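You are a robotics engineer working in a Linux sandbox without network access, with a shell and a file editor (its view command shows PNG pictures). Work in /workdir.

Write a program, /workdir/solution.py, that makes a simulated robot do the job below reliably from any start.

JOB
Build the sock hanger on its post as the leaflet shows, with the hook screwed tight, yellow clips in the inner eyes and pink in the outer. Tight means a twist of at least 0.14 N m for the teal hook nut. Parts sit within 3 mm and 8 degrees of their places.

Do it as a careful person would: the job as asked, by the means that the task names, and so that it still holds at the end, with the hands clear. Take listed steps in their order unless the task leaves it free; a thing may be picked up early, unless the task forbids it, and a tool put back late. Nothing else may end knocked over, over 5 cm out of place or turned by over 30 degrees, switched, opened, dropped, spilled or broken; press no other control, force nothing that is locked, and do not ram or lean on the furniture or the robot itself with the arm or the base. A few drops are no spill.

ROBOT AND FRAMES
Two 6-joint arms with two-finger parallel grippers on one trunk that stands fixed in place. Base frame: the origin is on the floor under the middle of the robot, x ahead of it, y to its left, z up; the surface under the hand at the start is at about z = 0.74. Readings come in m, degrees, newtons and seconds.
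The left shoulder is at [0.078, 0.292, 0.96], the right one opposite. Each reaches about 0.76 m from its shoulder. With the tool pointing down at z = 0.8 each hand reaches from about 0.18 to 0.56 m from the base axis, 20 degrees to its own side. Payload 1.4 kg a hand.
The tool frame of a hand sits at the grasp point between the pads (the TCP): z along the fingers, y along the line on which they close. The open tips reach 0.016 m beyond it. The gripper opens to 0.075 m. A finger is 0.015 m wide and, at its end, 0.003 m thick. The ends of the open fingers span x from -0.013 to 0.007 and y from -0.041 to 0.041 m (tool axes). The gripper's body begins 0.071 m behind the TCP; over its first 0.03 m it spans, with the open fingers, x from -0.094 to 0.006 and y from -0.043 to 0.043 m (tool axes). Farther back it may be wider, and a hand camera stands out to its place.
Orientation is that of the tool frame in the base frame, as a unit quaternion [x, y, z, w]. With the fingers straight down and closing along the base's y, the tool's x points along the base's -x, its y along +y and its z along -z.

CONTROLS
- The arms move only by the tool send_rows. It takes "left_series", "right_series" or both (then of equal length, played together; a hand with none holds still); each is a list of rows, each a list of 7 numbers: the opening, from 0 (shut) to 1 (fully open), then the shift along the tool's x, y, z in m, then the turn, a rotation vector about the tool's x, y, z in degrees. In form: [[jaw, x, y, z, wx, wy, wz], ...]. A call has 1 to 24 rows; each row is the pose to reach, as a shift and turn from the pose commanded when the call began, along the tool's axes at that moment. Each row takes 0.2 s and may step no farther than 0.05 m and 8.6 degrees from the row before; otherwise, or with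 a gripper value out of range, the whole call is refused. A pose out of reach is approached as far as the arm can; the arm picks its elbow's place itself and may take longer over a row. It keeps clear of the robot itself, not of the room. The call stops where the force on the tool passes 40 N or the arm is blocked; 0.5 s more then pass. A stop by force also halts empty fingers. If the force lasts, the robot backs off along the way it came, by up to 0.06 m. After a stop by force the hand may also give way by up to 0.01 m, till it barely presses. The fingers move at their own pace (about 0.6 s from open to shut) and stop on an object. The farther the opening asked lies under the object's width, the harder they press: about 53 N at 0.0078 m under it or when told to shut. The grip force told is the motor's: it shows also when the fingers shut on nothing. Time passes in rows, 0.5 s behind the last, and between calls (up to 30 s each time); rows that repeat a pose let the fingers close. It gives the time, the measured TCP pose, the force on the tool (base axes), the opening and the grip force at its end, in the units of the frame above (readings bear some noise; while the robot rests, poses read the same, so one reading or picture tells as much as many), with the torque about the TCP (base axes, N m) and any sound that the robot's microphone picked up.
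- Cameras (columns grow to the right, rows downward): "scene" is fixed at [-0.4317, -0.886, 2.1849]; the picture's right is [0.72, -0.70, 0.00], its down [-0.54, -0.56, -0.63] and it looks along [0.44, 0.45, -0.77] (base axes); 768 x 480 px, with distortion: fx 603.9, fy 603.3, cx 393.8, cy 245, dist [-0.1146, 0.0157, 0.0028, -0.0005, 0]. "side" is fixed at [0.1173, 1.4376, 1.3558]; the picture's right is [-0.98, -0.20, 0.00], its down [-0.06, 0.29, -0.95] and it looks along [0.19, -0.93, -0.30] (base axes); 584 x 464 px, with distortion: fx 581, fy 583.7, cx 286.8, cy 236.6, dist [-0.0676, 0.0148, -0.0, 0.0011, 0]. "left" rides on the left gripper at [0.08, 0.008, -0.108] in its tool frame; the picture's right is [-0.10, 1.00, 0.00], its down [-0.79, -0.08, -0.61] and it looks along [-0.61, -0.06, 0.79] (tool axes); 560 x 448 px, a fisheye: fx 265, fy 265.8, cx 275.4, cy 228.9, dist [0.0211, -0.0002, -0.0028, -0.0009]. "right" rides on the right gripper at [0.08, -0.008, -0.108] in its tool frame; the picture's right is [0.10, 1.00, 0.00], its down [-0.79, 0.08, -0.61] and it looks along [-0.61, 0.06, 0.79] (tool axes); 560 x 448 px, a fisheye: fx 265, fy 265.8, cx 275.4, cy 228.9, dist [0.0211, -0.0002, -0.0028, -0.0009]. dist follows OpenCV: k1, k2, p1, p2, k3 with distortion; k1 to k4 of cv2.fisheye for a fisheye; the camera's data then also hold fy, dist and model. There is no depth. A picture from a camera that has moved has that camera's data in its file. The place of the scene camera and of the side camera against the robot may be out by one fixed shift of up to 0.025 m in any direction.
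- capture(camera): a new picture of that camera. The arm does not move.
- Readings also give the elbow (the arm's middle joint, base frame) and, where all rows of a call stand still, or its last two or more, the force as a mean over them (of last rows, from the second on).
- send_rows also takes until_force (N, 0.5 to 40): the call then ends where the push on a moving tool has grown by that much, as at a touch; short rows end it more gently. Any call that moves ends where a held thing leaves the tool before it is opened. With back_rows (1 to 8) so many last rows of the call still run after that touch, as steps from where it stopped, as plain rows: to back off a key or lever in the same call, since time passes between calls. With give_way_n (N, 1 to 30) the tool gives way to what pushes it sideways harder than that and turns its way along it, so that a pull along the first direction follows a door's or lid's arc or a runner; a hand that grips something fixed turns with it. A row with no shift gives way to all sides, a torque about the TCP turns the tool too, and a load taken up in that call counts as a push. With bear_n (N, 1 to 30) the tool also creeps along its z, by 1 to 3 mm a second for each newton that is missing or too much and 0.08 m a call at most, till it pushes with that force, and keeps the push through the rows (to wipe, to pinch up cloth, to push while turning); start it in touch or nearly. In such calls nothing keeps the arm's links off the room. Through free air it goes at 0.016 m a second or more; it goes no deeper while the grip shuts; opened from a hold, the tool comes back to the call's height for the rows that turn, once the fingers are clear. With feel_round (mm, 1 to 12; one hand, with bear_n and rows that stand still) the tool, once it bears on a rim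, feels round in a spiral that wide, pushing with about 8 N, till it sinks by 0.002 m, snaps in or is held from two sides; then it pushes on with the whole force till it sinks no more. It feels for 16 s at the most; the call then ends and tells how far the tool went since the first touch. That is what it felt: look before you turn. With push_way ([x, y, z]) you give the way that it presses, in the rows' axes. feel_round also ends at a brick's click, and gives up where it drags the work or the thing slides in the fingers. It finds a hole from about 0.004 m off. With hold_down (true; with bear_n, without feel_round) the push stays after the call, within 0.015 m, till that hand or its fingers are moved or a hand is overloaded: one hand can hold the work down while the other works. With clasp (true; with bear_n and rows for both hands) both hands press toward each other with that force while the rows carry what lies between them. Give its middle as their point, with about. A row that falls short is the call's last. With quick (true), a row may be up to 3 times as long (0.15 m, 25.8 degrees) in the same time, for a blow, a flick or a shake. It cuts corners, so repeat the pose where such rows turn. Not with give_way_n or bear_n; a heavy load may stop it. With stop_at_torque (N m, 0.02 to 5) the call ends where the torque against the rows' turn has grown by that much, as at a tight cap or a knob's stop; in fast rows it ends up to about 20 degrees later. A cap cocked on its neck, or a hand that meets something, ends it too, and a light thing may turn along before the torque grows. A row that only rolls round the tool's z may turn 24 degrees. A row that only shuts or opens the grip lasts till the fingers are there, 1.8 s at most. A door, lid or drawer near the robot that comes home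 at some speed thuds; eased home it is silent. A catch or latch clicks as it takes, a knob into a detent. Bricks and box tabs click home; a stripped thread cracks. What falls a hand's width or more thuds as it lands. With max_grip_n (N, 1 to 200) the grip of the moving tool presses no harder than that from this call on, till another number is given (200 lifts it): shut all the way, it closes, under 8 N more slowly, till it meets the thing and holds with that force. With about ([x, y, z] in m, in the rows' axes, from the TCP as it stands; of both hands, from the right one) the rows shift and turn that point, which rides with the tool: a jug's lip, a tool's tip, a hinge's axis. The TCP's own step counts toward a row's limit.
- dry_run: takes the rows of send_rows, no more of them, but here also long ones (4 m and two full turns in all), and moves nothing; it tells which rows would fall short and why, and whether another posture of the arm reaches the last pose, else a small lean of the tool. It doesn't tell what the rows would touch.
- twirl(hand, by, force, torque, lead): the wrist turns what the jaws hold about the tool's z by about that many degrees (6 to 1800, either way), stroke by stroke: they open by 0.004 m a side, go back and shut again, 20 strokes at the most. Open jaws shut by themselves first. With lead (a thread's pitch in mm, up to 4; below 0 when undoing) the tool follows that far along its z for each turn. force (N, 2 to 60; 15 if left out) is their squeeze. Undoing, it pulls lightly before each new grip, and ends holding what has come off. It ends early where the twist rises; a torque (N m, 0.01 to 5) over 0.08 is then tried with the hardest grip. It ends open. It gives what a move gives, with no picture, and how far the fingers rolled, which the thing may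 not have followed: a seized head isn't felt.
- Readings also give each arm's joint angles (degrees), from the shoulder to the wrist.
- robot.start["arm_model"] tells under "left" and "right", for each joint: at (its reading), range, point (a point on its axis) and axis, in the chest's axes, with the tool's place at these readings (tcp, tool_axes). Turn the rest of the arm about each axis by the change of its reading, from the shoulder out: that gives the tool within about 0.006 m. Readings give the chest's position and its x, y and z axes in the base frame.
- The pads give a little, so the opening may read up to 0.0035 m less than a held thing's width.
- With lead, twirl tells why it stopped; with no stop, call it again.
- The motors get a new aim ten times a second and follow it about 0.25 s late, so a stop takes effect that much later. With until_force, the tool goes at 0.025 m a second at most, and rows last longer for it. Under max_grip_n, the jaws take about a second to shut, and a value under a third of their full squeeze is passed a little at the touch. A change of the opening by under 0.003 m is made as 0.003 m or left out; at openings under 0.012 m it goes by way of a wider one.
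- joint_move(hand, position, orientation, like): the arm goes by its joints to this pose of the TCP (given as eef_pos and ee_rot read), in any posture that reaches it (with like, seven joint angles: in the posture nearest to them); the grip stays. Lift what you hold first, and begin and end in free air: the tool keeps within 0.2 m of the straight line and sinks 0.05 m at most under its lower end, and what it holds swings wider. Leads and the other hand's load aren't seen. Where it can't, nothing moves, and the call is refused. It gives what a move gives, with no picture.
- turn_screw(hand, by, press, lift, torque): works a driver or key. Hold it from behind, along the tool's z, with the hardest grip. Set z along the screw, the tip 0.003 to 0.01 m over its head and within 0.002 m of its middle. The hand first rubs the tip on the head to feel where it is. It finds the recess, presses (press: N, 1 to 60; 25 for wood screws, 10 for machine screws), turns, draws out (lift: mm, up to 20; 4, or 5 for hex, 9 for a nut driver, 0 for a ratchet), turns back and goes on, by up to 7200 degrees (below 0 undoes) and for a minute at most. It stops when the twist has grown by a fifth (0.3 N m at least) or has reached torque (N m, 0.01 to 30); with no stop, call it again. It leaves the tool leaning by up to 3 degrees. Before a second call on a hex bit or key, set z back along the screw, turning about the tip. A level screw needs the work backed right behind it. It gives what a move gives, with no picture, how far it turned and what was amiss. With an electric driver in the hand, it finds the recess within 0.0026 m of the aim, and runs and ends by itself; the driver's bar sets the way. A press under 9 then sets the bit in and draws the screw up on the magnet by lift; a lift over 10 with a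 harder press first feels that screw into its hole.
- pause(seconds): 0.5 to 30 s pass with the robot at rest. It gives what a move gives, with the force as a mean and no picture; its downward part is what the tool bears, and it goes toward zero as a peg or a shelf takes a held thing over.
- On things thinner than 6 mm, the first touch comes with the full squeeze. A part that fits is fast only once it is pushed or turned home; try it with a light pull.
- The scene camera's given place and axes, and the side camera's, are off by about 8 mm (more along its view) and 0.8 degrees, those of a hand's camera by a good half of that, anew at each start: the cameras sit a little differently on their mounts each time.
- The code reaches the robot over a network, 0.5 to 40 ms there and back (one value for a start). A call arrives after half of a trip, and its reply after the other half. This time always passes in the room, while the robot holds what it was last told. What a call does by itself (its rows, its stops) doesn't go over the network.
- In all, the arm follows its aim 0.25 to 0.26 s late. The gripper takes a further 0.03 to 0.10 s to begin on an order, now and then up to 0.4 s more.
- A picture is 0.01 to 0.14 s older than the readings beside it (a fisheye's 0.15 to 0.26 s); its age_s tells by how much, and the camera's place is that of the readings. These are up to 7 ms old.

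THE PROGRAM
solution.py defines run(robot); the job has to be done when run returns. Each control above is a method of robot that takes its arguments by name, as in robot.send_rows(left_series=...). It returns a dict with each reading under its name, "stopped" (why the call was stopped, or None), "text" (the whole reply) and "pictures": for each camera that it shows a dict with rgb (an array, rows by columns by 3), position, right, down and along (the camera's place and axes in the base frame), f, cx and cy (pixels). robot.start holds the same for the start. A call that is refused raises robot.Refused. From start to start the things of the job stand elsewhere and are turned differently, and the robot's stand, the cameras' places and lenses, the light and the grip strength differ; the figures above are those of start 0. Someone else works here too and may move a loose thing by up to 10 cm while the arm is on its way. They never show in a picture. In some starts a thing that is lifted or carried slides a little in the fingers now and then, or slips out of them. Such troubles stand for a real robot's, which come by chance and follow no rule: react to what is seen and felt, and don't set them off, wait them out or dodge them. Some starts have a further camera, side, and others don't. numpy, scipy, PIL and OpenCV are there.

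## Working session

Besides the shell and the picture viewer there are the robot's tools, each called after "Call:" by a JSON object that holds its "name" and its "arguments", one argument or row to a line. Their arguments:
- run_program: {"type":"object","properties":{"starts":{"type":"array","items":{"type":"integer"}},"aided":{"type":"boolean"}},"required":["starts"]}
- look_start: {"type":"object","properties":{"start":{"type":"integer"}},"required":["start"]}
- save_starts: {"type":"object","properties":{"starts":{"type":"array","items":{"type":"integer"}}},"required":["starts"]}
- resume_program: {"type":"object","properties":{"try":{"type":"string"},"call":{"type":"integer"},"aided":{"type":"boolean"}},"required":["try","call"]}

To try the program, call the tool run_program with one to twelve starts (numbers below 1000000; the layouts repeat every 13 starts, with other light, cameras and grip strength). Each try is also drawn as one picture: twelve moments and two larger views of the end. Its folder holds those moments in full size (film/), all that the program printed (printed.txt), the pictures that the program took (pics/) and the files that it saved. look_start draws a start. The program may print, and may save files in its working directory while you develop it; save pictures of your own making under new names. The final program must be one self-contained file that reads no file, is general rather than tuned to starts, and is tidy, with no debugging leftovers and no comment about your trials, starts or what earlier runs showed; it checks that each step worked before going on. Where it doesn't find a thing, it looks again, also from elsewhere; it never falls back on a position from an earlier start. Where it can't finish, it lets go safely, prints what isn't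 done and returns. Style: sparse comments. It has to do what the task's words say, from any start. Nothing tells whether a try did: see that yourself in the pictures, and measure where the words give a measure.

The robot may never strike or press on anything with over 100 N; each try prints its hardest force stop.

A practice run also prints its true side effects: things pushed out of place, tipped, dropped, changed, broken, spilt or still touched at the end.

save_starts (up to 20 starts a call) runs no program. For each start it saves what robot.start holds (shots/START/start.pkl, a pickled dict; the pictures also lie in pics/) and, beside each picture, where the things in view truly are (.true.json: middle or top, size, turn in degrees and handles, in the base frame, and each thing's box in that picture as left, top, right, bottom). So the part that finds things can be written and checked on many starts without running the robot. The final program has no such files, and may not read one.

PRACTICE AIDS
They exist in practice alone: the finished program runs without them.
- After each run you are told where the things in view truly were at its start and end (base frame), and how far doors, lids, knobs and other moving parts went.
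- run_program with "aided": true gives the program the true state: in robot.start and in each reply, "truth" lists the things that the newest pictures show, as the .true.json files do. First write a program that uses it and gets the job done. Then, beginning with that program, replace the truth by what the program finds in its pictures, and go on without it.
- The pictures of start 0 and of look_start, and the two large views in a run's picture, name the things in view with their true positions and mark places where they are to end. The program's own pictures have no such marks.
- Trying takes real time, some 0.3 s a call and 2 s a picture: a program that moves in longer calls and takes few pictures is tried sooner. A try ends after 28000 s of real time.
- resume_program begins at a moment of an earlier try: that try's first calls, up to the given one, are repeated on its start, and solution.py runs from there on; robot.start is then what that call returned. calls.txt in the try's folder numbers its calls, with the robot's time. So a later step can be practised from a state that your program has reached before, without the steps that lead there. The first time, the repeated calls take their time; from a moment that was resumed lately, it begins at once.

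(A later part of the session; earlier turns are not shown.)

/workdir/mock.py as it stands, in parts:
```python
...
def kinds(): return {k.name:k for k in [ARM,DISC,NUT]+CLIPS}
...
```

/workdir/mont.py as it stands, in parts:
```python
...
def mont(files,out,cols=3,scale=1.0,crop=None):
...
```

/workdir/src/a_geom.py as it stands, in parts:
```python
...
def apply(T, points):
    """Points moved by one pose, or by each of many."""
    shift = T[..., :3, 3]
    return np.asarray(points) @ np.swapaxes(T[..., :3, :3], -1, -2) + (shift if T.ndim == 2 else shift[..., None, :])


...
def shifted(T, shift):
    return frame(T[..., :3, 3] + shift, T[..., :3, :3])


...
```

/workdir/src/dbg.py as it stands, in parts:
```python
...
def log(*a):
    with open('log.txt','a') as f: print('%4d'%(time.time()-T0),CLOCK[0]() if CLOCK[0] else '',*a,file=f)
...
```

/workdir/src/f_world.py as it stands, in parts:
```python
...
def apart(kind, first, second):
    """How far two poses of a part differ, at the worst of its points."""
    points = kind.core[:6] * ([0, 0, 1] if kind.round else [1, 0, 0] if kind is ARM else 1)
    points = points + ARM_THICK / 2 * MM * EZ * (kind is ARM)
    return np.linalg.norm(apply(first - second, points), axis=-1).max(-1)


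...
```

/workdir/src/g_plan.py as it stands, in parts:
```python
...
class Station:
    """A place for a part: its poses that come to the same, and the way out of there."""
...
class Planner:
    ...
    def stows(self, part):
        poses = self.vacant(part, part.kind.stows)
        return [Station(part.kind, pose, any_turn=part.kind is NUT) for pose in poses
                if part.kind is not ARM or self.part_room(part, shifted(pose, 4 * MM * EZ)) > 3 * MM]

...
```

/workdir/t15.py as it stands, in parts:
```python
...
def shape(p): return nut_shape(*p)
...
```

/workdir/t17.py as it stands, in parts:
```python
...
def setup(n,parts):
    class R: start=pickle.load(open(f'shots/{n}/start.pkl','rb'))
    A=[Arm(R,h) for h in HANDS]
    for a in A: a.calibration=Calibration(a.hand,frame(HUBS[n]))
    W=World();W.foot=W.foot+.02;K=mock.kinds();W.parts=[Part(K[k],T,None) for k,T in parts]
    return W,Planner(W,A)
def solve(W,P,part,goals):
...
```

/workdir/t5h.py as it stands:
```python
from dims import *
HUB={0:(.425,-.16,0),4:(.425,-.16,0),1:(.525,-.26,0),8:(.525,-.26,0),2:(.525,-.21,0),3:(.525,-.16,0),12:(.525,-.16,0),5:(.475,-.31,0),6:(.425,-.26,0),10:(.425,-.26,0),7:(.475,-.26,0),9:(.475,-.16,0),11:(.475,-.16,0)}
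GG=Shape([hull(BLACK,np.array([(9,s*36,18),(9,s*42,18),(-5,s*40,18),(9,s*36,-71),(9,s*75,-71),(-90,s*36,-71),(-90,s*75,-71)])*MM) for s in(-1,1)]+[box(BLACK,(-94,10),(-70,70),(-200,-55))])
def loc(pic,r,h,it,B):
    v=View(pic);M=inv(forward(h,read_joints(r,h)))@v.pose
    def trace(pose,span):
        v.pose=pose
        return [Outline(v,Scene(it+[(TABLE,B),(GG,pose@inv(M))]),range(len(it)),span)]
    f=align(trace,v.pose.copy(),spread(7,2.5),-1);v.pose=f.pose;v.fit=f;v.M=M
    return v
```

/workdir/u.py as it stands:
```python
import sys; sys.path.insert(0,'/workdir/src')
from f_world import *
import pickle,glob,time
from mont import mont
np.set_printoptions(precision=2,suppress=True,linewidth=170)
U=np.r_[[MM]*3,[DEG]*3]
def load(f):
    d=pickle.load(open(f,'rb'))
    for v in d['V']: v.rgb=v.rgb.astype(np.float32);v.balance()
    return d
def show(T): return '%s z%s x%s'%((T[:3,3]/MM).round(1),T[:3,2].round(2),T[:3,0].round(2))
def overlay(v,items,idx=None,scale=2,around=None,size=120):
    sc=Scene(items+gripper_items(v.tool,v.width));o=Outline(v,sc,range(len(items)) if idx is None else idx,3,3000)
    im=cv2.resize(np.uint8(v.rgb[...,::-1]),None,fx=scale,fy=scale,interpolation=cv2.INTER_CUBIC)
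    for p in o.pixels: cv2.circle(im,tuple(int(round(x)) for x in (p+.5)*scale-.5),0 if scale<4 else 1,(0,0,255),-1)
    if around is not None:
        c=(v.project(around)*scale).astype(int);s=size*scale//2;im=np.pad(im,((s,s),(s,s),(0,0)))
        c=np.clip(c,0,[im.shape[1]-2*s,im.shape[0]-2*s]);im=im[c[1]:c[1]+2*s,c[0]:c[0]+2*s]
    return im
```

Call:
{"name": "run_program", "arguments": {
  "starts": [1,2,3,4,5,6,8,9,11]
}}

```text
start 1: the program ran to its end; ended at 65 s after 36 calls; force stops 0; side effects: none; picture: runs/011_start1/film.png
truly, at the start (base frame, m): teal hanger arm middle [0.45, 0.11, 0.764], turned 0.0 degrees; yellow sock clip middle [0.414, -0.428, 0.794], turned 141.0 degrees; pink sock clip middle [0.43, -0.519, 0.794], turned -90.0 degrees; teal hanger arm middle [0.45, 0.053, 0.764], turned 0.0 degrees; yellow sock clip middle [0.43, -0.573, 0.794], turned -90.0 degrees; pink sock clip middle [0.43, -0.627, 0.794], turned -90.0 degrees; teal hanger arm middle [0.45, -0.004, 0.764], turned 0.0 degrees; yellow sock clip middle [0.54, -0.519, 0.794], turned -90.0 degrees; pink sock clip middle [0.54, -0.465, 0.794], turned -90.0 degrees; teal hanger arm middle [0.45, -0.061, 0.764], turned 0.0 degrees; yellow sock clip middle [0.566, -0.63, 0.757], turned -117.0 degrees; pink sock clip middle [0.54, -0.573, 0.794], turned -90.0 degrees; white clamp disc middle [0.59, -0.025, 0.761], turned -90.0 degrees; teal hook nut middle [0.388, 0.184, 0.753], turned -152.0 degrees; hanger hub middle [0.525, -0.26, 0.82], turned -90.0 degrees; brown work board middle [0.505, -0.26, 0.778], turned -90.0 degrees
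truly, at the end (base frame, m): teal hanger arm middle [0.45, 0.11, 0.764], turned 0.0 degrees; yellow sock clip middle [0.414, -0.428, 0.794], turned 141.0 degrees; pink sock clip middle [0.43, -0.519, 0.794], turned -90.0 degrees; teal hanger arm middle [0.45, 0.053, 0.764], turned 0.0 degrees; yellow sock clip middle [0.43, -0.573, 0.794], turned -90.0 degrees; pink sock clip middle [0.43, -0.627, 0.794], turned -90.0 degrees; teal hanger arm middle [0.45, -0.004, 0.764], turned 0.0 degrees; yellow sock clip middle [0.54, -0.519, 0.794], turned -90.0 degrees; pink sock clip middle [0.54, -0.465, 0.794], turned -90.0 degrees; teal hanger arm middle [0.45, -0.061, 0.764], turned 0.0 degrees; yellow sock clip middle [0.566, -0.63, 0.757], turned -117.0 degrees; pink sock clip middle [0.54, -0.573, 0.794], turned -90.0 degrees; white clamp disc middle [0.59, -0.025, 0.761], turned -90.0 degrees; teal hook nut middle [0.388, 0.184, 0.753], turned -152.0 degrees; teal gift box lid flap middle [0.73, 0.181, 0.567], turned to 0.0 degrees (shut 90.0, open 0.0); hanger hub middle [0.525, -0.26, 0.82], turned -90.0 degrees
truly, parts that move: teal gift box lid flap turns from 90 (shut) to 0 (open) degrees: 0 at the start, 0 to 0 on the way, 0 at the end
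14 10

start 2: the program ran to its end; ended at 202 s after 82 calls; force stops 0; side effects: none; picture: runs/011_start2/film.png
truly, at the start (base frame, m): teal hanger arm middle [0.45, 0.16, 0.764], turned 0.0 degrees; yellow sock clip middle [0.438, -0.308, 0.757], turned 117.0 degrees; pink sock clip middle [0.43, -0.469, 0.794], turned -90.0 degrees; teal hanger arm middle [0.45, 0.103, 0.764], turned 0.0 degrees; yellow sock clip middle [0.407, -0.511, 0.757], turned 28.0 degrees; pink sock clip middle [0.43, -0.577, 0.794], turned -90.0 degrees; teal hanger arm middle [0.45, 0.046, 0.764], turned 0.0 degrees; yellow sock clip middle [0.54, -0.469, 0.794], turned -90.0 degrees; pink sock clip middle [0.584, -0.417, 0.757], turned -55.0 degrees; teal hanger arm middle [0.45, -0.011, 0.764], turned 0.0 degrees; yellow sock clip middle [0.514, -0.576, 0.757], turned 134.0 degrees; pink sock clip middle [0.54, -0.523, 0.794], turned -90.0 degrees; white clamp disc middle [0.59, 0.025, 0.761], turned -90.0 degrees; teal hook nut middle [0.628, 0.137, 0.762], turned -60.0 degrees; hanger hub middle [0.525, -0.21, 0.82], turned -90.0 degrees; brown work board middle [0.505, -0.21, 0.778], turned -90.0 degrees
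truly, at the end (base frame, m): teal hanger arm middle [0.45, 0.16, 0.764], turned 0.0 degrees; yellow sock clip middle [0.438, -0.308, 0.757], turned 117.0 degrees; pink sock clip middle [0.43, -0.469, 0.794], turned -90.0 degrees; teal hanger arm middle [0.45, 0.103, 0.764], turned 0.0 degrees; yellow sock clip middle [0.407, -0.511, 0.757], turned 28.0 degrees; pink sock clip middle [0.43, -0.577, 0.794], turned -90.0 degrees; teal hanger arm middle [0.45, 0.046, 0.764], turned 0.0 degrees; yellow sock clip middle [0.54, -0.469, 0.794], turned -90.0 degrees; pink sock clip middle [0.584, -0.417, 0.757], turned -55.0 degrees; teal hanger arm middle [0.45, -0.011, 0.764], turned 0.0 degrees; yellow sock clip middle [0.514, -0.576, 0.757], turned 134.0 degrees; pink sock clip middle [0.54, -0.523, 0.794], turned -90.0 degrees; white clamp disc middle [0.59, 0.025, 0.761], turned -90.0 degrees; teal hook nut middle [0.628, 0.137, 0.762], turned -60.0 degrees; hanger hub middle [0.525, -0.21, 0.82], turned -90.0 degrees; brown work board middle [0.505, -0.21, 0.778], turned -90.0 degrees
truly, parts that move: teal gift box left lid wing turns from 90 (shut) to 0 (open) degrees: 0 at the start, 0 to 0 on the way, 0 at the end; teal gift box lid turns from 90 (shut) to 0 (open) degrees: -0 at the start, -0 to -0 on the way, -0 at the end; teal gift box lid flap turns from 90 (shut) to 0 (open) degrees: 0 at the start, 0 to 0 on the way, 0 at the end
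14 26

start 3: the program ran to its end; ended at 61 s after 36 calls; force stops 0; side effects: none; picture: runs/011_start3/film.png
truly, at the start (base frame, m): teal hanger arm middle [0.45, 0.21, 0.764], turned 0.0 degrees; yellow sock clip middle [0.451, -0.363, 0.757], turned 149.0 degrees; pink sock clip middle [0.43, -0.419, 0.794], turned -90.0 degrees; teal hanger arm middle [0.45, 0.153, 0.764], turned 0.0 degrees; yellow sock clip middle [0.43, -0.473, 0.794], turned -90.0 degrees; pink sock clip middle [0.455, -0.523, 0.757], turned 167.0 degrees; teal hanger arm middle [0.45, 0.096, 0.764], turned 0.0 degrees; yellow sock clip middle [0.54, -0.419, 0.794], turned -90.0 degrees; pink sock clip middle [0.564, -0.342, 0.757], turned -15.0 degrees; teal hanger arm middle [0.45, 0.039, 0.764], turned 0.0 degrees; yellow sock clip middle [0.54, -0.527, 0.794], turned -90.0 degrees; pink sock clip middle [0.54, -0.473, 0.794], turned -90.0 degrees; white clamp disc middle [0.59, 0.075, 0.761], turned -90.0 degrees; teal hook nut middle [0.628, 0.169, 0.759], turned -55.0 degrees; hanger hub middle [0.525, -0.16, 0.82], turned -90.0 degrees; brown work board middle [0.505, -0.16, 0.778], turned -90.0 degrees
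truly, at the end (base frame, m): teal hanger arm middle [0.45, 0.21, 0.764], turned 0.0 degrees; yellow sock clip middle [0.451, -0.363, 0.757], turned 149.0 degrees; pink sock clip middle [0.43, -0.419, 0.794], turned -90.0 degrees; teal hanger arm middle [0.45, 0.153, 0.764], turned 0.0 degrees; yellow sock clip middle [0.43, -0.473, 0.794], turned -90.0 degrees; pink sock clip middle [0.455, -0.523, 0.757], turned 167.0 degrees; teal hanger arm middle [0.45, 0.096, 0.764], turned 0.0 degrees; yellow sock clip middle [0.54, -0.419, 0.794], turned -90.0 degrees; pink sock clip middle [0.564, -0.342, 0.757], turned -15.0 degrees; teal hanger arm middle [0.45, 0.039, 0.764], turned 0.0 degrees; yellow sock clip middle [0.54, -0.527, 0.794], turned -90.0 degrees; pink sock clip middle [0.54, -0.473, 0.794], turned -90.0 degrees; white clamp disc middle [0.59, 0.075, 0.761], turned -90.0 degrees; teal hook nut middle [0.628, 0.169, 0.759], turned -55.0 degrees; hanger hub middle [0.525, -0.16, 0.82], turned -90.0 degrees; brown work board middle [0.505, -0.16, 0.778], turned -90.0 degrees
14 10

start 4: the program ran to its end; ended at 67 s after 39 calls; force stops 0; side effects: none; picture: runs/011_start4/film.png
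truly, at the start (base frame, m): teal hanger arm middle [0.35, 0.21, 0.764], turned 0.0 degrees; yellow sock clip middle [0.33, -0.365, 0.794], turned -90.0 degrees; pink sock clip middle [0.359, -0.417, 0.757], turned 88.0 degrees; teal hanger arm middle [0.35, 0.153, 0.764], turned 0.0 degrees; yellow sock clip middle [0.33, -0.473, 0.794], turned -90.0 degrees; pink sock clip middle [0.33, -0.527, 0.794], turned -90.0 degrees; teal hanger arm middle [0.35, 0.096, 0.764], turned 0.0 degrees; yellow sock clip middle [0.457, -0.423, 0.792], turned -101.0 degrees; pink sock clip middle [0.47, -0.357, 0.757], turned -59.0 degrees; teal hanger arm middle [0.35, 0.039, 0.764], turned 0.0 degrees; yellow sock clip middle [0.44, -0.527, 0.794], turned -90.0 degrees; pink sock clip middle [0.476, -0.473, 0.757], turned 162.0 degrees; white clamp disc middle [0.49, 0.075, 0.761], turned -90.0 degrees; teal hook nut middle [0.567, 0.117, 0.755], turned 102.0 degrees; hanger hub middle [0.425, -0.16, 0.82], turned -90.0 degrees; brown work board middle [0.405, -0.16, 0.778], turned -90.0 degrees
truly, at the end (base frame, m): teal hanger arm middle [0.35, 0.21, 0.764], turned 0.0 degrees; yellow sock clip middle [0.33, -0.365, 0.794], turned -90.0 degrees; pink sock clip middle [0.359, -0.417, 0.757], turned 88.0 degrees; teal hanger arm middle [0.35, 0.153, 0.764], turned 0.0 degrees; yellow sock clip middle [0.33, -0.473, 0.794], turned -90.0 degrees; pink sock clip middle [0.33, -0.527, 0.794], turned -90.0 degrees; teal hanger arm middle [0.35, 0.096, 0.764], turned 0.0 degrees; yellow sock clip middle [0.457, -0.423, 0.792], turned -101.0 degrees; pink sock clip middle [0.47, -0.357, 0.757], turned -59.0 degrees; teal hanger arm middle [0.35, 0.039, 0.764], turned 0.0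 degrees; yellow sock clip middle [0.44, -0.527, 0.794], turned -90.0 degrees; pink sock clip middle [0.476, -0.473, 0.757], turned 162.0 degrees; white clamp disc middle [0.49, 0.075, 0.761], turned -90.0 degrees; teal hook nut middle [0.567, 0.117, 0.755], turned 102.0 degrees; hanger hub middle [0.425, -0.16, 0.82], turned -90.0 degrees; brown work board middle [0.405, -0.16, 0.778], turned -90.0 degrees
14 10

start 5: the program ran to its end; ended at 67 s after 38 calls; force stops 0; side effects: none; picture: runs/011_start5/film.png
truly, at the start (base frame, m): teal hanger arm middle [0.4, 0.06, 0.764], turned 0.0 degrees; yellow sock clip middle [0.354, -0.516, 0.757], turned -120.0 degrees; pink sock clip middle [0.38, -0.569, 0.794], turned -90.0 degrees; teal hanger arm middle [0.4, 0.003, 0.764], turned 0.0 degrees; yellow sock clip middle [0.38, -0.623, 0.794], turned -90.0 degrees; pink sock clip middle [0.38, -0.677, 0.794], turned -90.0 degrees; teal hanger arm middle [0.4, -0.054, 0.764], turned 0.0 degrees; yellow sock clip middle [0.49, -0.569, 0.794], turned -90.0 degrees; pink sock clip middle [0.49, -0.515, 0.794], turned -90.0 degrees; teal hanger arm middle [0.4, -0.111, 0.764], turned 0.0 degrees; yellow sock clip middle [0.49, -0.677, 0.794], turned -90.0 degrees; pink sock clip middle [0.516, -0.617, 0.757], turned -94.0 degrees; white clamp disc middle [0.54, -0.075, 0.761], turned -90.0 degrees; teal hook nut middle [0.586, 0.082, 0.754], turned -89.0 degrees; hanger hub middle [0.475, -0.31, 0.82], turned -90.0 degrees; brown work board middle [0.455, -0.31, 0.778], turned -90.0 degrees
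truly, at the end (base frame, m): teal hanger arm middle [0.4, 0.06, 0.764], turned 0.0 degrees; yellow sock clip middle [0.354, -0.516, 0.757], turned -120.0 degrees; pink sock clip middle [0.38, -0.569, 0.794], turned -90.0 degrees; teal hanger arm middle [0.4, 0.003, 0.764], turned 0.0 degrees; yellow sock clip middle [0.38, -0.623, 0.794], turned -90.0 degrees; pink sock clip middle [0.38, -0.677, 0.794], turned -90.0 degrees; teal hanger arm middle [0.4, -0.054, 0.764], turned 0.0 degrees; yellow sock clip middle [0.49, -0.569, 0.794], turned -90.0 degrees; pink sock clip middle [0.49, -0.515, 0.794], turned -90.0 degrees; teal hanger arm middle [0.4, -0.111, 0.764], turned 0.0 degrees; yellow sock clip middle [0.49, -0.677, 0.794], turned -90.0 degrees; pink sock clip middle [0.516, -0.617, 0.757], turned -94.0 degrees; white clamp disc middle [0.54, -0.075, 0.761], turned -90.0 degrees; teal hook nut middle [0.586, 0.082, 0.754], turned -89.0 degrees; hanger hub middle [0.475, -0.31, 0.82], turned -90.0 degrees; brown work board middle [0.455, -0.31, 0.778], turned -90.0 degrees
14 10

start 6: the program ran to its end; ended at 66 s after 38 calls; force stops 0; side effects: none; picture: runs/011_start6/film.png
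truly, at the start (base frame, m): teal hanger arm middle [0.35, 0.11, 0.764], turned 0.0 degrees; yellow sock clip middle [0.33, -0.465, 0.794], turned -90.0 degrees; pink sock clip middle [0.33, -0.519, 0.794], turned -90.0 degrees; teal hanger arm middle [0.35, 0.053, 0.764], turned 0.0 degrees; yellow sock clip middle [0.357, -0.579, 0.757], turned 118.0 degrees; pink sock clip middle [0.309, -0.615, 0.757], turned -106.0 degrees; teal hanger arm middle [0.35, -0.004, 0.764], turned 0.0 degrees; yellow sock clip middle [0.44, -0.519, 0.794], turned -90.0 degrees; pink sock clip middle [0.44, -0.465, 0.794], turned -90.0 degrees; teal hanger arm middle [0.35, -0.061, 0.764], turned 0.0 degrees; yellow sock clip middle [0.44, -0.627, 0.794], turned -90.0 degrees; pink sock clip middle [0.44, -0.573, 0.794], turned -90.0 degrees; white clamp disc middle [0.49, -0.025, 0.761], turned -90.0 degrees; teal hook nut middle [0.461, 0.146, 0.754], turned 42.0 degrees; hanger hub middle [0.425, -0.26, 0.82], turned -90.0 degrees; brown work board middle [0.405, -0.26, 0.778], turned -90.0 degrees
truly, at the end (base frame, m): teal hanger arm middle [0.35, 0.11, 0.764], turned 0.0 degrees; yellow sock clip middle [0.33, -0.465, 0.794], turned -90.0 degrees; pink sock clip middle [0.33, -0.519, 0.794], turned -90.0 degrees; teal hanger arm middle [0.35, 0.053, 0.764], turned 0.0 degrees; yellow sock clip middle [0.357, -0.579, 0.757], turned 118.0 degrees; pink sock clip middle [0.309, -0.615, 0.757], turned -106.0 degrees; teal hanger arm middle [0.35, -0.004, 0.764], turned 0.0 degrees; yellow sock clip middle [0.44, -0.519, 0.794], turned -90.0 degrees; pink sock clip middle [0.44, -0.465, 0.794], turned -90.0 degrees; teal hanger arm middle [0.35, -0.061, 0.764], turned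 0.0 degrees; yellow sock clip middle [0.44, -0.627, 0.794], turned -90.0 degrees; pink sock clip middle [0.44, -0.573, 0.794], turned -90.0 degrees; white clamp disc middle [0.49, -0.025, 0.761], turned -90.0 degrees; teal hook nut middle [0.461, 0.146, 0.754], turned 42.0 degrees; hanger hub middle [0.425, -0.26, 0.82], turned -90.0 degrees; brown work board middle [0.405, -0.26, 0.778], turned -90.0 degrees
14 10

start 8: the program ran to its end; ended at 64 s after 37 calls; force stops 0; side effects: none; picture: runs/011_start8/film.png
truly, at the start (base frame, m): teal hanger arm middle [0.45, 0.11, 0.764], turned 0.0 degrees; yellow sock clip middle [0.43, -0.465, 0.794], turned -90.0 degrees; pink sock clip middle [0.455, -0.513, 0.757], turned 151.0 degrees; teal hanger arm middle [0.45, 0.053, 0.764], turned 0.0 degrees; yellow sock clip middle [0.43, -0.573, 0.794], turned -90.0 degrees; pink sock clip middle [0.43, -0.627, 0.794], turned -90.0 degrees; teal hanger arm middle [0.45, -0.004, 0.764], turned 0.0 degrees; yellow sock clip middle [0.576, -0.541, 0.757], turned 55.0 degrees; pink sock clip middle [0.54, -0.465, 0.794], turned -90.0 degrees; teal hanger arm middle [0.45, -0.061, 0.764], turned 0.0 degrees; yellow sock clip middle [0.54, -0.627, 0.794], turned -90.0 degrees; pink sock clip middle [0.54, -0.573, 0.794], turned -90.0 degrees; white clamp disc middle [0.59, -0.025, 0.761], turned -90.0 degrees; teal hook nut middle [0.491, 0.168, 0.751], turned -87.0 degrees; hanger hub middle [0.525, -0.26, 0.82], turned -90.0 degrees; brown work board middle [0.505, -0.26, 0.778], turned -90.0 degrees
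truly, at the end (base frame, m): teal hanger arm middle [0.45, 0.11, 0.764], turned 0.0 degrees; yellow sock clip middle [0.43, -0.465, 0.794], turned -90.0 degrees; pink sock clip middle [0.455, -0.513, 0.757], turned 151.0 degrees; teal hanger arm middle [0.45, 0.053, 0.764], turned 0.0 degrees; yellow sock clip middle [0.43, -0.573, 0.794], turned -90.0 degrees; pink sock clip middle [0.43, -0.627, 0.794], turned -90.0 degrees; teal hanger arm middle [0.45, -0.004, 0.764], turned 0.0 degrees; yellow sock clip middle [0.576, -0.541, 0.757], turned 55.0 degrees; pink sock clip middle [0.54, -0.465, 0.794], turned -90.0 degrees; teal hanger arm middle [0.45, -0.061, 0.764], turned 0.0 degrees; yellow sock clip middle [0.54, -0.627, 0.794], turned -90.0 degrees; pink sock clip middle [0.54, -0.573, 0.794], turned -90.0 degrees; white clamp disc middle [0.59, -0.025, 0.761], turned -90.0 degrees; teal hook nut middle [0.491, 0.168, 0.751], turned -87.0 degrees; hanger hub middle [0.525, -0.26, 0.82], turned -90.0 degrees; brown work board middle [0.505, -0.26, 0.778], turned -90.0 degrees
14 10

start 9: the program ran to its end; ended at 63 s after 36 calls; force stops 0; side effects: none; picture: runs/011_start9/film.png
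truly, at the start (base frame, m): teal hanger arm middle [0.4, 0.21, 0.764], turned 0.0 degrees; yellow sock clip middle [0.38, -0.365, 0.794], turned -90.0 degrees; pink sock clip middle [0.355, -0.422, 0.757], turned -127.0 degrees; teal hanger arm middle [0.4, 0.153, 0.764], turned 0.0 degrees; yellow sock clip middle [0.38, -0.473, 0.794], turned -90.0 degrees; pink sock clip middle [0.38, -0.527, 0.794], turned -90.0 degrees; teal hanger arm middle [0.4, 0.096, 0.764], turned 0.0 degrees; yellow sock clip middle [0.454, -0.409, 0.757], turned 50.0 degrees; pink sock clip middle [0.49, -0.365, 0.794], turned -90.0 degrees; teal hanger arm middle [0.4, 0.039, 0.764], turned 0.0 degrees; yellow sock clip middle [0.49, -0.527, 0.794], turned -90.0 degrees; pink sock clip middle [0.49, -0.473, 0.794], turned -90.0 degrees; white clamp disc middle [0.54, 0.075, 0.761], turned -90.0 degrees; teal hook nut middle [0.52, 0.222, 0.759], turned 121.0 degrees; hanger hub middle [0.475, -0.16, 0.82], turned -90.0 degrees; brown work board middle [0.455, -0.16, 0.778], turned -90.0 degrees
truly, at the end (base frame, m): teal hanger arm middle [0.4, 0.21, 0.764], turned 0.0 degrees; yellow sock clip middle [0.38, -0.365, 0.794], turned -90.0 degrees; pink sock clip middle [0.355, -0.422, 0.757], turned -127.0 degrees; teal hanger arm middle [0.4, 0.153, 0.764], turned 0.0 degrees; yellow sock clip middle [0.38, -0.473, 0.794], turned -90.0 degrees; pink sock clip middle [0.38, -0.527, 0.794], turned -90.0 degrees; teal hanger arm middle [0.4, 0.096, 0.764], turned 0.0 degrees; yellow sock clip middle [0.454, -0.409, 0.757], turned 50.0 degrees; pink sock clip middle [0.49, -0.365, 0.794], turned -90.0 degrees; teal hanger arm middle [0.4, 0.039, 0.764], turned 0.0 degrees;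 yellow sock clip middle [0.49, -0.527, 0.794], turned -90.0 degrees; pink sock clip middle [0.49, -0.473, 0.794], turned -90.0 degrees; white clamp disc middle [0.54, 0.075, 0.761], turned -90.0 degrees; teal hook nut middle [0.52, 0.222, 0.759], turned 121.0 degrees; hanger hub middle [0.475, -0.16, 0.82], turned -90.0 degrees; brown work board middle [0.455, -0.16, 0.778], turned -90.0 degrees
14 10

start 11: the program ran to its end; ended at 63 s after 35 calls; force stops 0; side effects: none; picture: runs/011_start11/film.png
truly, at the start (base frame, m): teal hanger arm middle [0.4, 0.21, 0.764], turned 0.0 degrees; yellow sock clip middle [0.38, -0.365, 0.794], turned -90.0 degrees; pink sock clip middle [0.409, -0.419, 0.757], turned -107.0 degrees; teal hanger arm middle [0.4, 0.153, 0.764], turned 0.0 degrees; yellow sock clip middle [0.38, -0.473, 0.794], turned -90.0 degrees; pink sock clip middle [0.38, -0.527, 0.794], turned -90.0 degrees; teal hanger arm middle [0.4, 0.096, 0.764], turned 0.0 degrees; yellow sock clip middle [0.49, -0.419, 0.794], turned -90.0 degrees; pink sock clip middle [0.49, -0.365, 0.794], turned -90.0 degrees; teal hanger arm middle [0.4, 0.039, 0.764], turned 0.0 degrees; yellow sock clip middle [0.49, -0.527, 0.794], turned -90.0 degrees; pink sock clip middle [0.49, -0.473, 0.794], turned -90.0 degrees; white clamp disc middle [0.54, 0.075, 0.761], turned -90.0 degrees; teal hook nut middle [0.621, 0.208, 0.752], turned -13.0 degrees; hanger hub middle [0.475, -0.16, 0.82], turned -90.0 degrees; brown work board middle [0.455, -0.16, 0.778], turned -90.0 degrees
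truly, at the end (base frame, m): teal hanger arm middle [0.4, 0.21, 0.764], turned 0.0 degrees; yellow sock clip middle [0.38, -0.365, 0.794], turned -90.0 degrees; pink sock clip middle [0.409, -0.419, 0.757], turned -107.0 degrees; teal hanger arm middle [0.4, 0.153, 0.764], turned 0.0 degrees; yellow sock clip middle [0.38, -0.473, 0.794], turned -90.0 degrees; pink sock clip middle [0.38, -0.527, 0.794], turned -90.0 degrees; teal hanger arm middle [0.4, 0.096, 0.764], turned 0.0 degrees; yellow sock clip middle [0.49, -0.419, 0.794], turned -90.0 degrees; pink sock clip middle [0.49, -0.365, 0.794], turned -90.0 degrees; teal hanger arm middle [0.4, 0.039, 0.764], turned 0.0 degrees; yellow sock clip middle [0.49, -0.527, 0.794], turned -90.0 degrees; pink sock clip middle [0.49, -0.473, 0.794], turned -90.0 degrees; white clamp disc middle [0.54, 0.075, 0.761], turned -90.0 degrees; teal hook nut middle [0.621, 0.208, 0.752], turned -13.0 degrees; hanger hub middle [0.475, -0.16, 0.82], turned -90.0 degrees; brown work board middle [0.455, -0.16, 0.778], turned -90.0 degrees
14 10
```

```bash
cd /workdir
for s in 1 2 3 4 5 6 8 9 11; do cp runs/011_start$s/parts.pkl layouts/$s.pkl; cp runs/011_start$s/state.pkl layouts/state$s.pkl; done
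grep -h board runs/011_start*/log.txt | sed 's/np.float64//g' | tr '\n' ';'; echo; grep -v look runs/011_start2/log.txt | cut -c1-100 | tail -6; cat runs/011_start*/log.txt | grep look | awk '{print $4}' | sort | head -12 | tr '\n' ' '
cat > t19.py <<'E'
from u import *
import mock
K=mock.kinds();ims=[]
for s in (1,2,3,4,5,6,8,9,11):
    im=np.full((330,330,3),200,np.uint8);P=pickle.load(open(f'layouts/{s}.pkl','rb'))
    def px(p): return np.c_[(-p[:,1]/MM-80),(140-p[:,0]/MM)].astype(int)
    for p in px(BOARD.edges[:,0]): cv2.circle(im,tuple(p),0,(0,0,0))
    for k,T in P:
        if 'clip' in k:
            for p in px(apply(T,K[k].shape.edges[:,0])): cv2.circle(im,tuple(p),0,(0,160,200) if 'yel' in k else (200,0,200))
            if apart(K[k],K[k].stows,T).min()>.008: print(s,k[:4],show(T)[:46])
        if 'nut' in k: print(s,'nut',show(T))
    cv2.putText(im,str(s),(5,20),0,.7,(0,0,255),2);ims.append(im)
mont(ims,'v/a.png',3,1)
E
python3 t19.py
```

```text
  15  board [(0.76), (0.76), (0.75), (0.31), (0.34), (0.28), (0.27), (0.32), (0.35), (0.22), (0.34), (0.23), (0.25), (0.23), (0.23), (0.2), (0.19)] 586;  30  board [(0.73), (0.73), (0.73), (0.74), (0.74), (0.24), (0.37), (0.24), (0.35), (0.22), (0.28), (0.19), (0.21), (0.17), (0.23), (0.16), (0.12)] 504;  12  board [(0.78)] 601;  28  board [(0.8)] 572;  13  board [(0.82)] 618;  28  board [(0.84)] 578;  12  board [(0.72), (0.71), (0.6), (0.38), (0.27), (0.31), (0.25), (0.24), (0.3), (0.28), (0.29), (0.24), (0.25), (0.22), (0.27), (0.23), (0.18)] 480;  30  board [(0.72), (0.72), (0.71), (0.29), (0.25), (0.19), (0.23), (0.21), (0.34), (0.24), (0.27), (0.23), (0.24), (0.16), (0.25), (0.14), (0.23)] 520;  13  board [(0.85)] 616;  30  board [(0.86)] 594;  13  board [(0.78)] 636;  30  board [(0.79)] 477;  12  board [(0.8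)] 619;  28  board [(0.83)] 498;  13  board [(0.8)] 634;  25  board [(0.77)] 521;  12  board [(0.81)] 627;  29  board [(0.88)] 629;
 165  found pink clip [  15.  -313.   815.7] z[-0.01  0.01  1.  ] x[-0.4   0.91 -0.02] 0.88 121
 174  found pink clip [ -95.  -259.2  815.8] z[-0.    0.03  1.  ] x[-0.12  0.99 -0.03] 0.92 82
 181  found pink clip [ -94.9 -367.2  815.5] z[-0.01 -0.    1.  ] x[0.01 1.   0.  ] 0.87 65
 189  found pink clip [  40.7 -219.9  759.5] z[-0.8  -0.59  0.13] x[ 0.58 -0.81 -0.12] 0.82 68
 274  found hook nut [138.4 366.8 763. ] z[-0.87 -0.49 -0.02] x[ 0.45 -0.77 -0.45] 0.76 346
 335  found clamp disc [ 65.2 235.  756.6] z[0. 0. 1.] x[ 1.    0.03 -0.  ] 0.99 320
0.56 0.61 0.63 0.64 0.64 0.65 0.66 0.67 0.67 0.68 0.68 0.68 1 nut [-119.   410.7  763.1] z[-0.46  0.85 -0.25] x[ 0.88  0.47 -0.05]
1 yell [-110.9 -167.3  815.4] z[0.   0.03 1.  ] x[-0.
1 yell [  21.3 -360.6  759. ] z[-0.87  0.46  0.15] x[
2 yell [   5.9 -350.1  758.7] z[0.71 0.69 0.11] x[-0.
2 yell [-66.8 -87.8 759.4] z[0.89 0.44 0.1 ] x[-0.16 
2 yell [-107.5 -320.8  759.4] z[ 0.48 -0.87  0.11] x[
2 pink [  40.7 -219.9  759.5] z[-0.8  -0.59  0.13] x[
2 nut [138.4 366.8 763. ] z[-0.87 -0.49 -0.02] x[ 0.45 -0.77 -0.45]
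3 nut [136.2 351.1 765.4] z[-0.81 -0.56 -0.16] x[-0.57  0.82  0.03]
3 yell [ -62.5 -183.2  759.4] z[0.52 0.84 0.15] x[-0.
3 pink [  32.5 -203.8  760.2] z[-0.22 -0.97  0.12] x[
3 pink [ -64.7 -343.   758. ] z[0.23 0.96 0.13] x[-0.
4 nut [103.9 271.9 767.1] z[ 0.95  0.13 -0.29] x[ 0.18 -0.97  0.15]
4 yell [  39.8 -262.1  812.4] z[-0.   -0.15  0.99] x[
4 pink [ -43.6 -257.4  759.1] z[ 1.   -0.03  0.1 ] x[
4 pink [  26.  -207.9  759.5] z[-0.85 -0.51  0.14] x[
4 pink [  58.5 -291.1  759.2] z[0.3  0.95 0.13] x[ 0.
5 nut [150.8 393.6 754.2] z[-1.   -0.02 -0.02] x[ 0.02 -1.    0.01]
5 yell [-141.  -194.3  759.7] z[-0.86  0.5   0.12] x[
5 pink [  19.  -305.5  759.2] z[-0.99  0.07  0.14] x[
6 nut [  7.  432.2 764.1] z[ 0.71 -0.69 -0.16] x[-0.7  -0.72  0.01]
6 yell [ -48.2 -308.4  759. ] z[0.87 0.48 0.13] x[-0.
6 pink [-138.2 -348.4  759.8] z[-0.96  0.26  0.12] x[
8 nut [  5.  431.6 755.9] z[-0.99 -0.09 -0.11] x[ 0.07 -0.98  0.19]
8 yell [  69.8 -293.7  758.9] z[ 0.83 -0.55  0.09] x[
8 pink [ -59.2 -232.8  758.7] z[0.49 0.86 0.13] x[-0.
9 nut [ 11.  361.9 765.9] z[ 0.85  0.5  -0.17] x[ 0.51 -0.86  0.04]
9 yell [  -3.  -263.2  759.7] z[ 0.76 -0.64  0.12] x[
9 pink [-138.7 -248.9  758.8] z[-0.79  0.6   0.14] x[
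11 nut [156.1 407.4 755. ] z[-0.25 -0.97 -0.07] x[ 0.9  -0.2  -0.38]
11 pink [ -88.5 -252.   759.6] z[-0.95  0.29  0.11] x[
```

View /workdir/v/a.png

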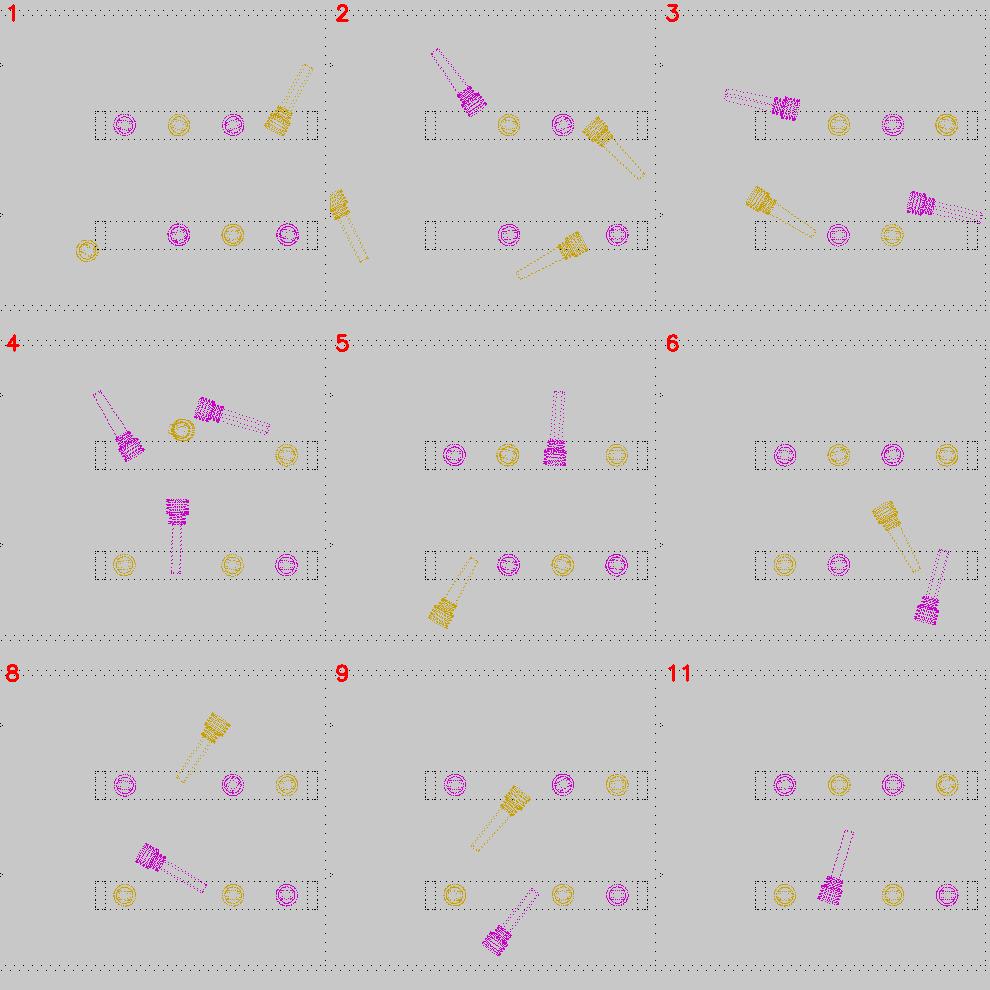

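```bash
cd /workdir; cat > t20.py <<'E'
from t17 import *
def real(n):
    W,P=setup(n,pickle.load(open(f'layouts/{n}.pkl','rb')));bare,cal=pickle.load(open(f'layouts/state{n}.pkl','rb'))
    W.bare=bare;W.foot=W.BACK[0,0,0]+5*MM*minimum_filter1d(np.cumprod(bare,axis=1).sum(1),5)
    for a,c in zip(P.arms,cal): a.calibration=c
    return W,P
if __name__=='__main__':
  for n in map(int,sys.argv[2:]):
    W,P=real(n);print('layout',n)
    if 'c' in sys.argv[1]:
      for p in W.parts:
        if p.kind in CLIPS and apart(p.kind,p.kind.stows,p.pose).min()>.008: solve(W,P,p,P.stows(p))
    if 'n' in sys.argv[1]:
      for k in KINDS[:2]:
        for p,T in zip([p for p in W.parts if p.kind is k],PLACES[k]): p.pose=T
      p=[p for p in W.parts if p.kind is NUT][0];solve(W,P,p,[Station(NUT,shifted(PLACES[NUT][0],.009*EZ),any_turn=True)])
E
(python3 t20.py cn 1 2 3 4 > /tmp/a.txt &  python3 t20.py cn 5 6 8 9 11 > /tmp/b.txt; wait); cat /tmp/a.txt /tmp/b.txt | grep -v "hanger arm" | sed 's/  */ /g; s/ at //g; s/tilt /t/g; s/head /h/g' | cut -c1-130
```

```text
layout 1
 yellow r c7.0 w22/36[-110. -169. 833.] t2 h-77 slide ->[ -96. -207. 835.] t0 h-125 GOAL 1.9s
 yellow clip NONE [ 21.3 -360.6 759. ] z[-0.87 0.46 0.15] x[ 0.01 -0.29 0.96]
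 hook n l c15.6 w28/42[-123. 418. 768.] t5 h-62 ->[-74. 302. 771.] t2 h-90 up-0.2 1.5s
 hook n l c8.6 w28/42[-74. 306. 770.] t22 h90 ->[ -2. 6. 855.] t80 h-75 GOAL 0.2s
layout 2
 yellow clip NONE [ 5.9 -350.1 758.7] z[0.71 0.69 0.11] x[-0.69 0.72 -0.07]
 yellow r c20.3 w12/26[ -95. -102. 768.] t36 h26 slide ->[-125. 34. 768.] t36 h90 up0.1 2.6s
 yellow r c8.2 w22/36[-125. 78. 769.] t14 h90 ->[ -99. -197. 830.] t70 h-65 GOAL 0.2s
 yellow r c23.3 w11/25[-133. -274. 765.] t46 h-61 ->[-126. 77. 765.] t46 h90 up0.1 2.4s
 yellow r c8.2 w22/36[-125. 143. 769.] t14 h90 ->[-104. -314. 830.] t70 h5 GOAL 0.1s
 pink clip NONE [ 40.7 -219.9 759.5] z[-0.8 -0.59 0.13] x[ 0.58 -0.81 -0.12]
 hook nut NONE [138.4 366.8 763. ] z[-0.87 -0.49 -0.02] x[ 0.45 -0.77 -0.45]
layout 3
 yellow r c8.0 w22/36[ -56. -173. 770.] t12 h58 ->[-103. -209. 830.] t70 h29 GOAL 0.2s
 pink clip NONE [ 32.5 -203.8 760.2] z[-0.22 -0.97 0.12] x[-0.49 0.21 0.85]
 pink clip NONE [ -64.7 -343. 758. ] z[0.23 0.96 0.13] x[-0.4 -0.03 0.92]
 hook n l c15.5 w28/42[126. 344. 770.] t39 h35 ->[-120. -17. 769.] t42 h-60 up-0.2 1.7s
 hook n r c7.5 w28/42[-120. -17. 769.] t32 h120 ->[ -6. -2. 856.] t70 h15 GOAL 0.2s
layout 4
 yellow r c7.1 w22/36[ 40. -265. 830.] t13 h-1 ->[ -95. -259. 835.] t10 h-100 GOAL 1.4s
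 pink c r c16.4 w22/36[ -38. -258. 770.] t25 h-2 slide ->[-11. -83. 770.] t26 h-30 up0.1 1.8s
 pink c r c8.2 w22/36[ -5. -87. 769.] t14 h-30 ->[ 8. -199. 830.] t70 h-40 GOAL 0.1s
 pink c r c19.7 w12/26[ 53. -192. 768.] t8 h31 slide ->[-125. 10. 768.] t6 h90 up0.1 4.0s
 pink c r c8.5 w22/36[-125. -35. 768.] t24 h-90 ->[ 7. -259. 832.] t60 h-0 GOAL 0.2s
 pink c r c9.0 w22/36[ 63. -277. 768.] t33 h72 ->[ 12. -307. 833.] t50 h-66 GOAL 0.2s
 hook n l c14.9 w28/42[112. 275. 775.] t15 h11 ->[-76. 329. 774.] t18 h-90 up-0.2 1.6s
 hook n l c7.5 w28/42[-76. 323. 769.] t32 h-90 ->[ 0. 6. 856.] t70 h-90 GOAL 0.2s
layout 5
 yellow r c16.0 w22/36[-151. -188. 770.] t33 h-30 ->[-125. -117. 769.] t34 h-90 up0.1 1.9s
 yellow r c8.2 w22/36[-125. -117. 769.] t14 h90 ->[-104. -206. 830.] t70 h5 GOAL 0.2s
 pink clip NONE [ 19. -305.5 759.2] z[-0.99 0.07 0.14] x[0.15 0.28 0.95]
 hook n l c15.7 w28/42[139. 393. 761.] t31 h1 ->[-76. 176. 769.] t42 h-90 up-0.2 1.9s
 hook n r c7.6 w28/42[-76. 177. 769.] t32 h90 ->[ -6. -2. 856.] t70 h15 GOAL 0.2s
layout 6
 yellow clip NONE [ -48.2 -308.4 759. ] z[0.87 0.48 0.13] x[-0.47 0.88 -0.11]
 pink c r c16.0 w22/36[-150. -345. 770.] t33 h-15 ->[-125. -117. 769.] t34 h-90 up0.1 2.3s
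 pink c r c8.2 w22/36[-125. -117. 769.] t14 h90 ->[-104. -313. 830.] t70 h-0 GOAL 0.2s
 hook n l c9.6 w28/42[ 15. 421. 771.] t24 h-47 ->[ 2. 9. 857.] t80 h-105 GOAL 0.2s
layout 8
 yellow clip NONE [ 69.8 -293.7 758.9] z[ 0.83 -0.55 0.09] x[0.03 0.19 0.98]
 pink clip NONE [ -59.2 -232.8 758.7] z[0.49 0.86 0.13] x[-0.21 -0.03 0.98]
 hook n l c16.4 w28/42[ -5. 433. 765.] t19 h4 ->[-76. 174. 774.] t22 h-90 up-0.2 1.8s
 hook n r c8.3 w28/42[-76. 176. 770.] t22 h90 ->[ -6. 2. 855.] t80 h-15 GOAL 0.2s
layout 9
 yellow r c21.7 w12/19[ -28. -243. 768.] t37 h-40 ->[-125. 34. 768.] t36 h90 up0.1 2.5s
 yellow r c8.2 w22/36[-125. 78. 769.] t14 h90 ->[-103. -262. 830.] t70 h20 GOAL 0.1s
 pink c r c17.0 w22/36[-148. -242. 769.] t32 h-38 ->[-137. -55. 769.] t34 h-60 up0.1 1.5s
 pink c r c8.5 w22/36[-137. -53. 768.] t24 h120 ->[ 14. -251. 832.] t60 h-80 GOAL 0.2s
 hook n l c9.2 w28/42[ 22. 371. 773.] t26 h33 ->[ -0. 10. 857.] t80 h-90 GOAL 0.2s
layout 11
 pink clip NONE [ -88.5 -252. 759.6] z[-0.95 0.29 0.11] x[ 0.1 -0.05 0.99]
 hook nut NONE [156.1 407.4 755. ] z[-0.25 -0.97 -0.07] x[ 0.9 -0.2 -0.38]
```

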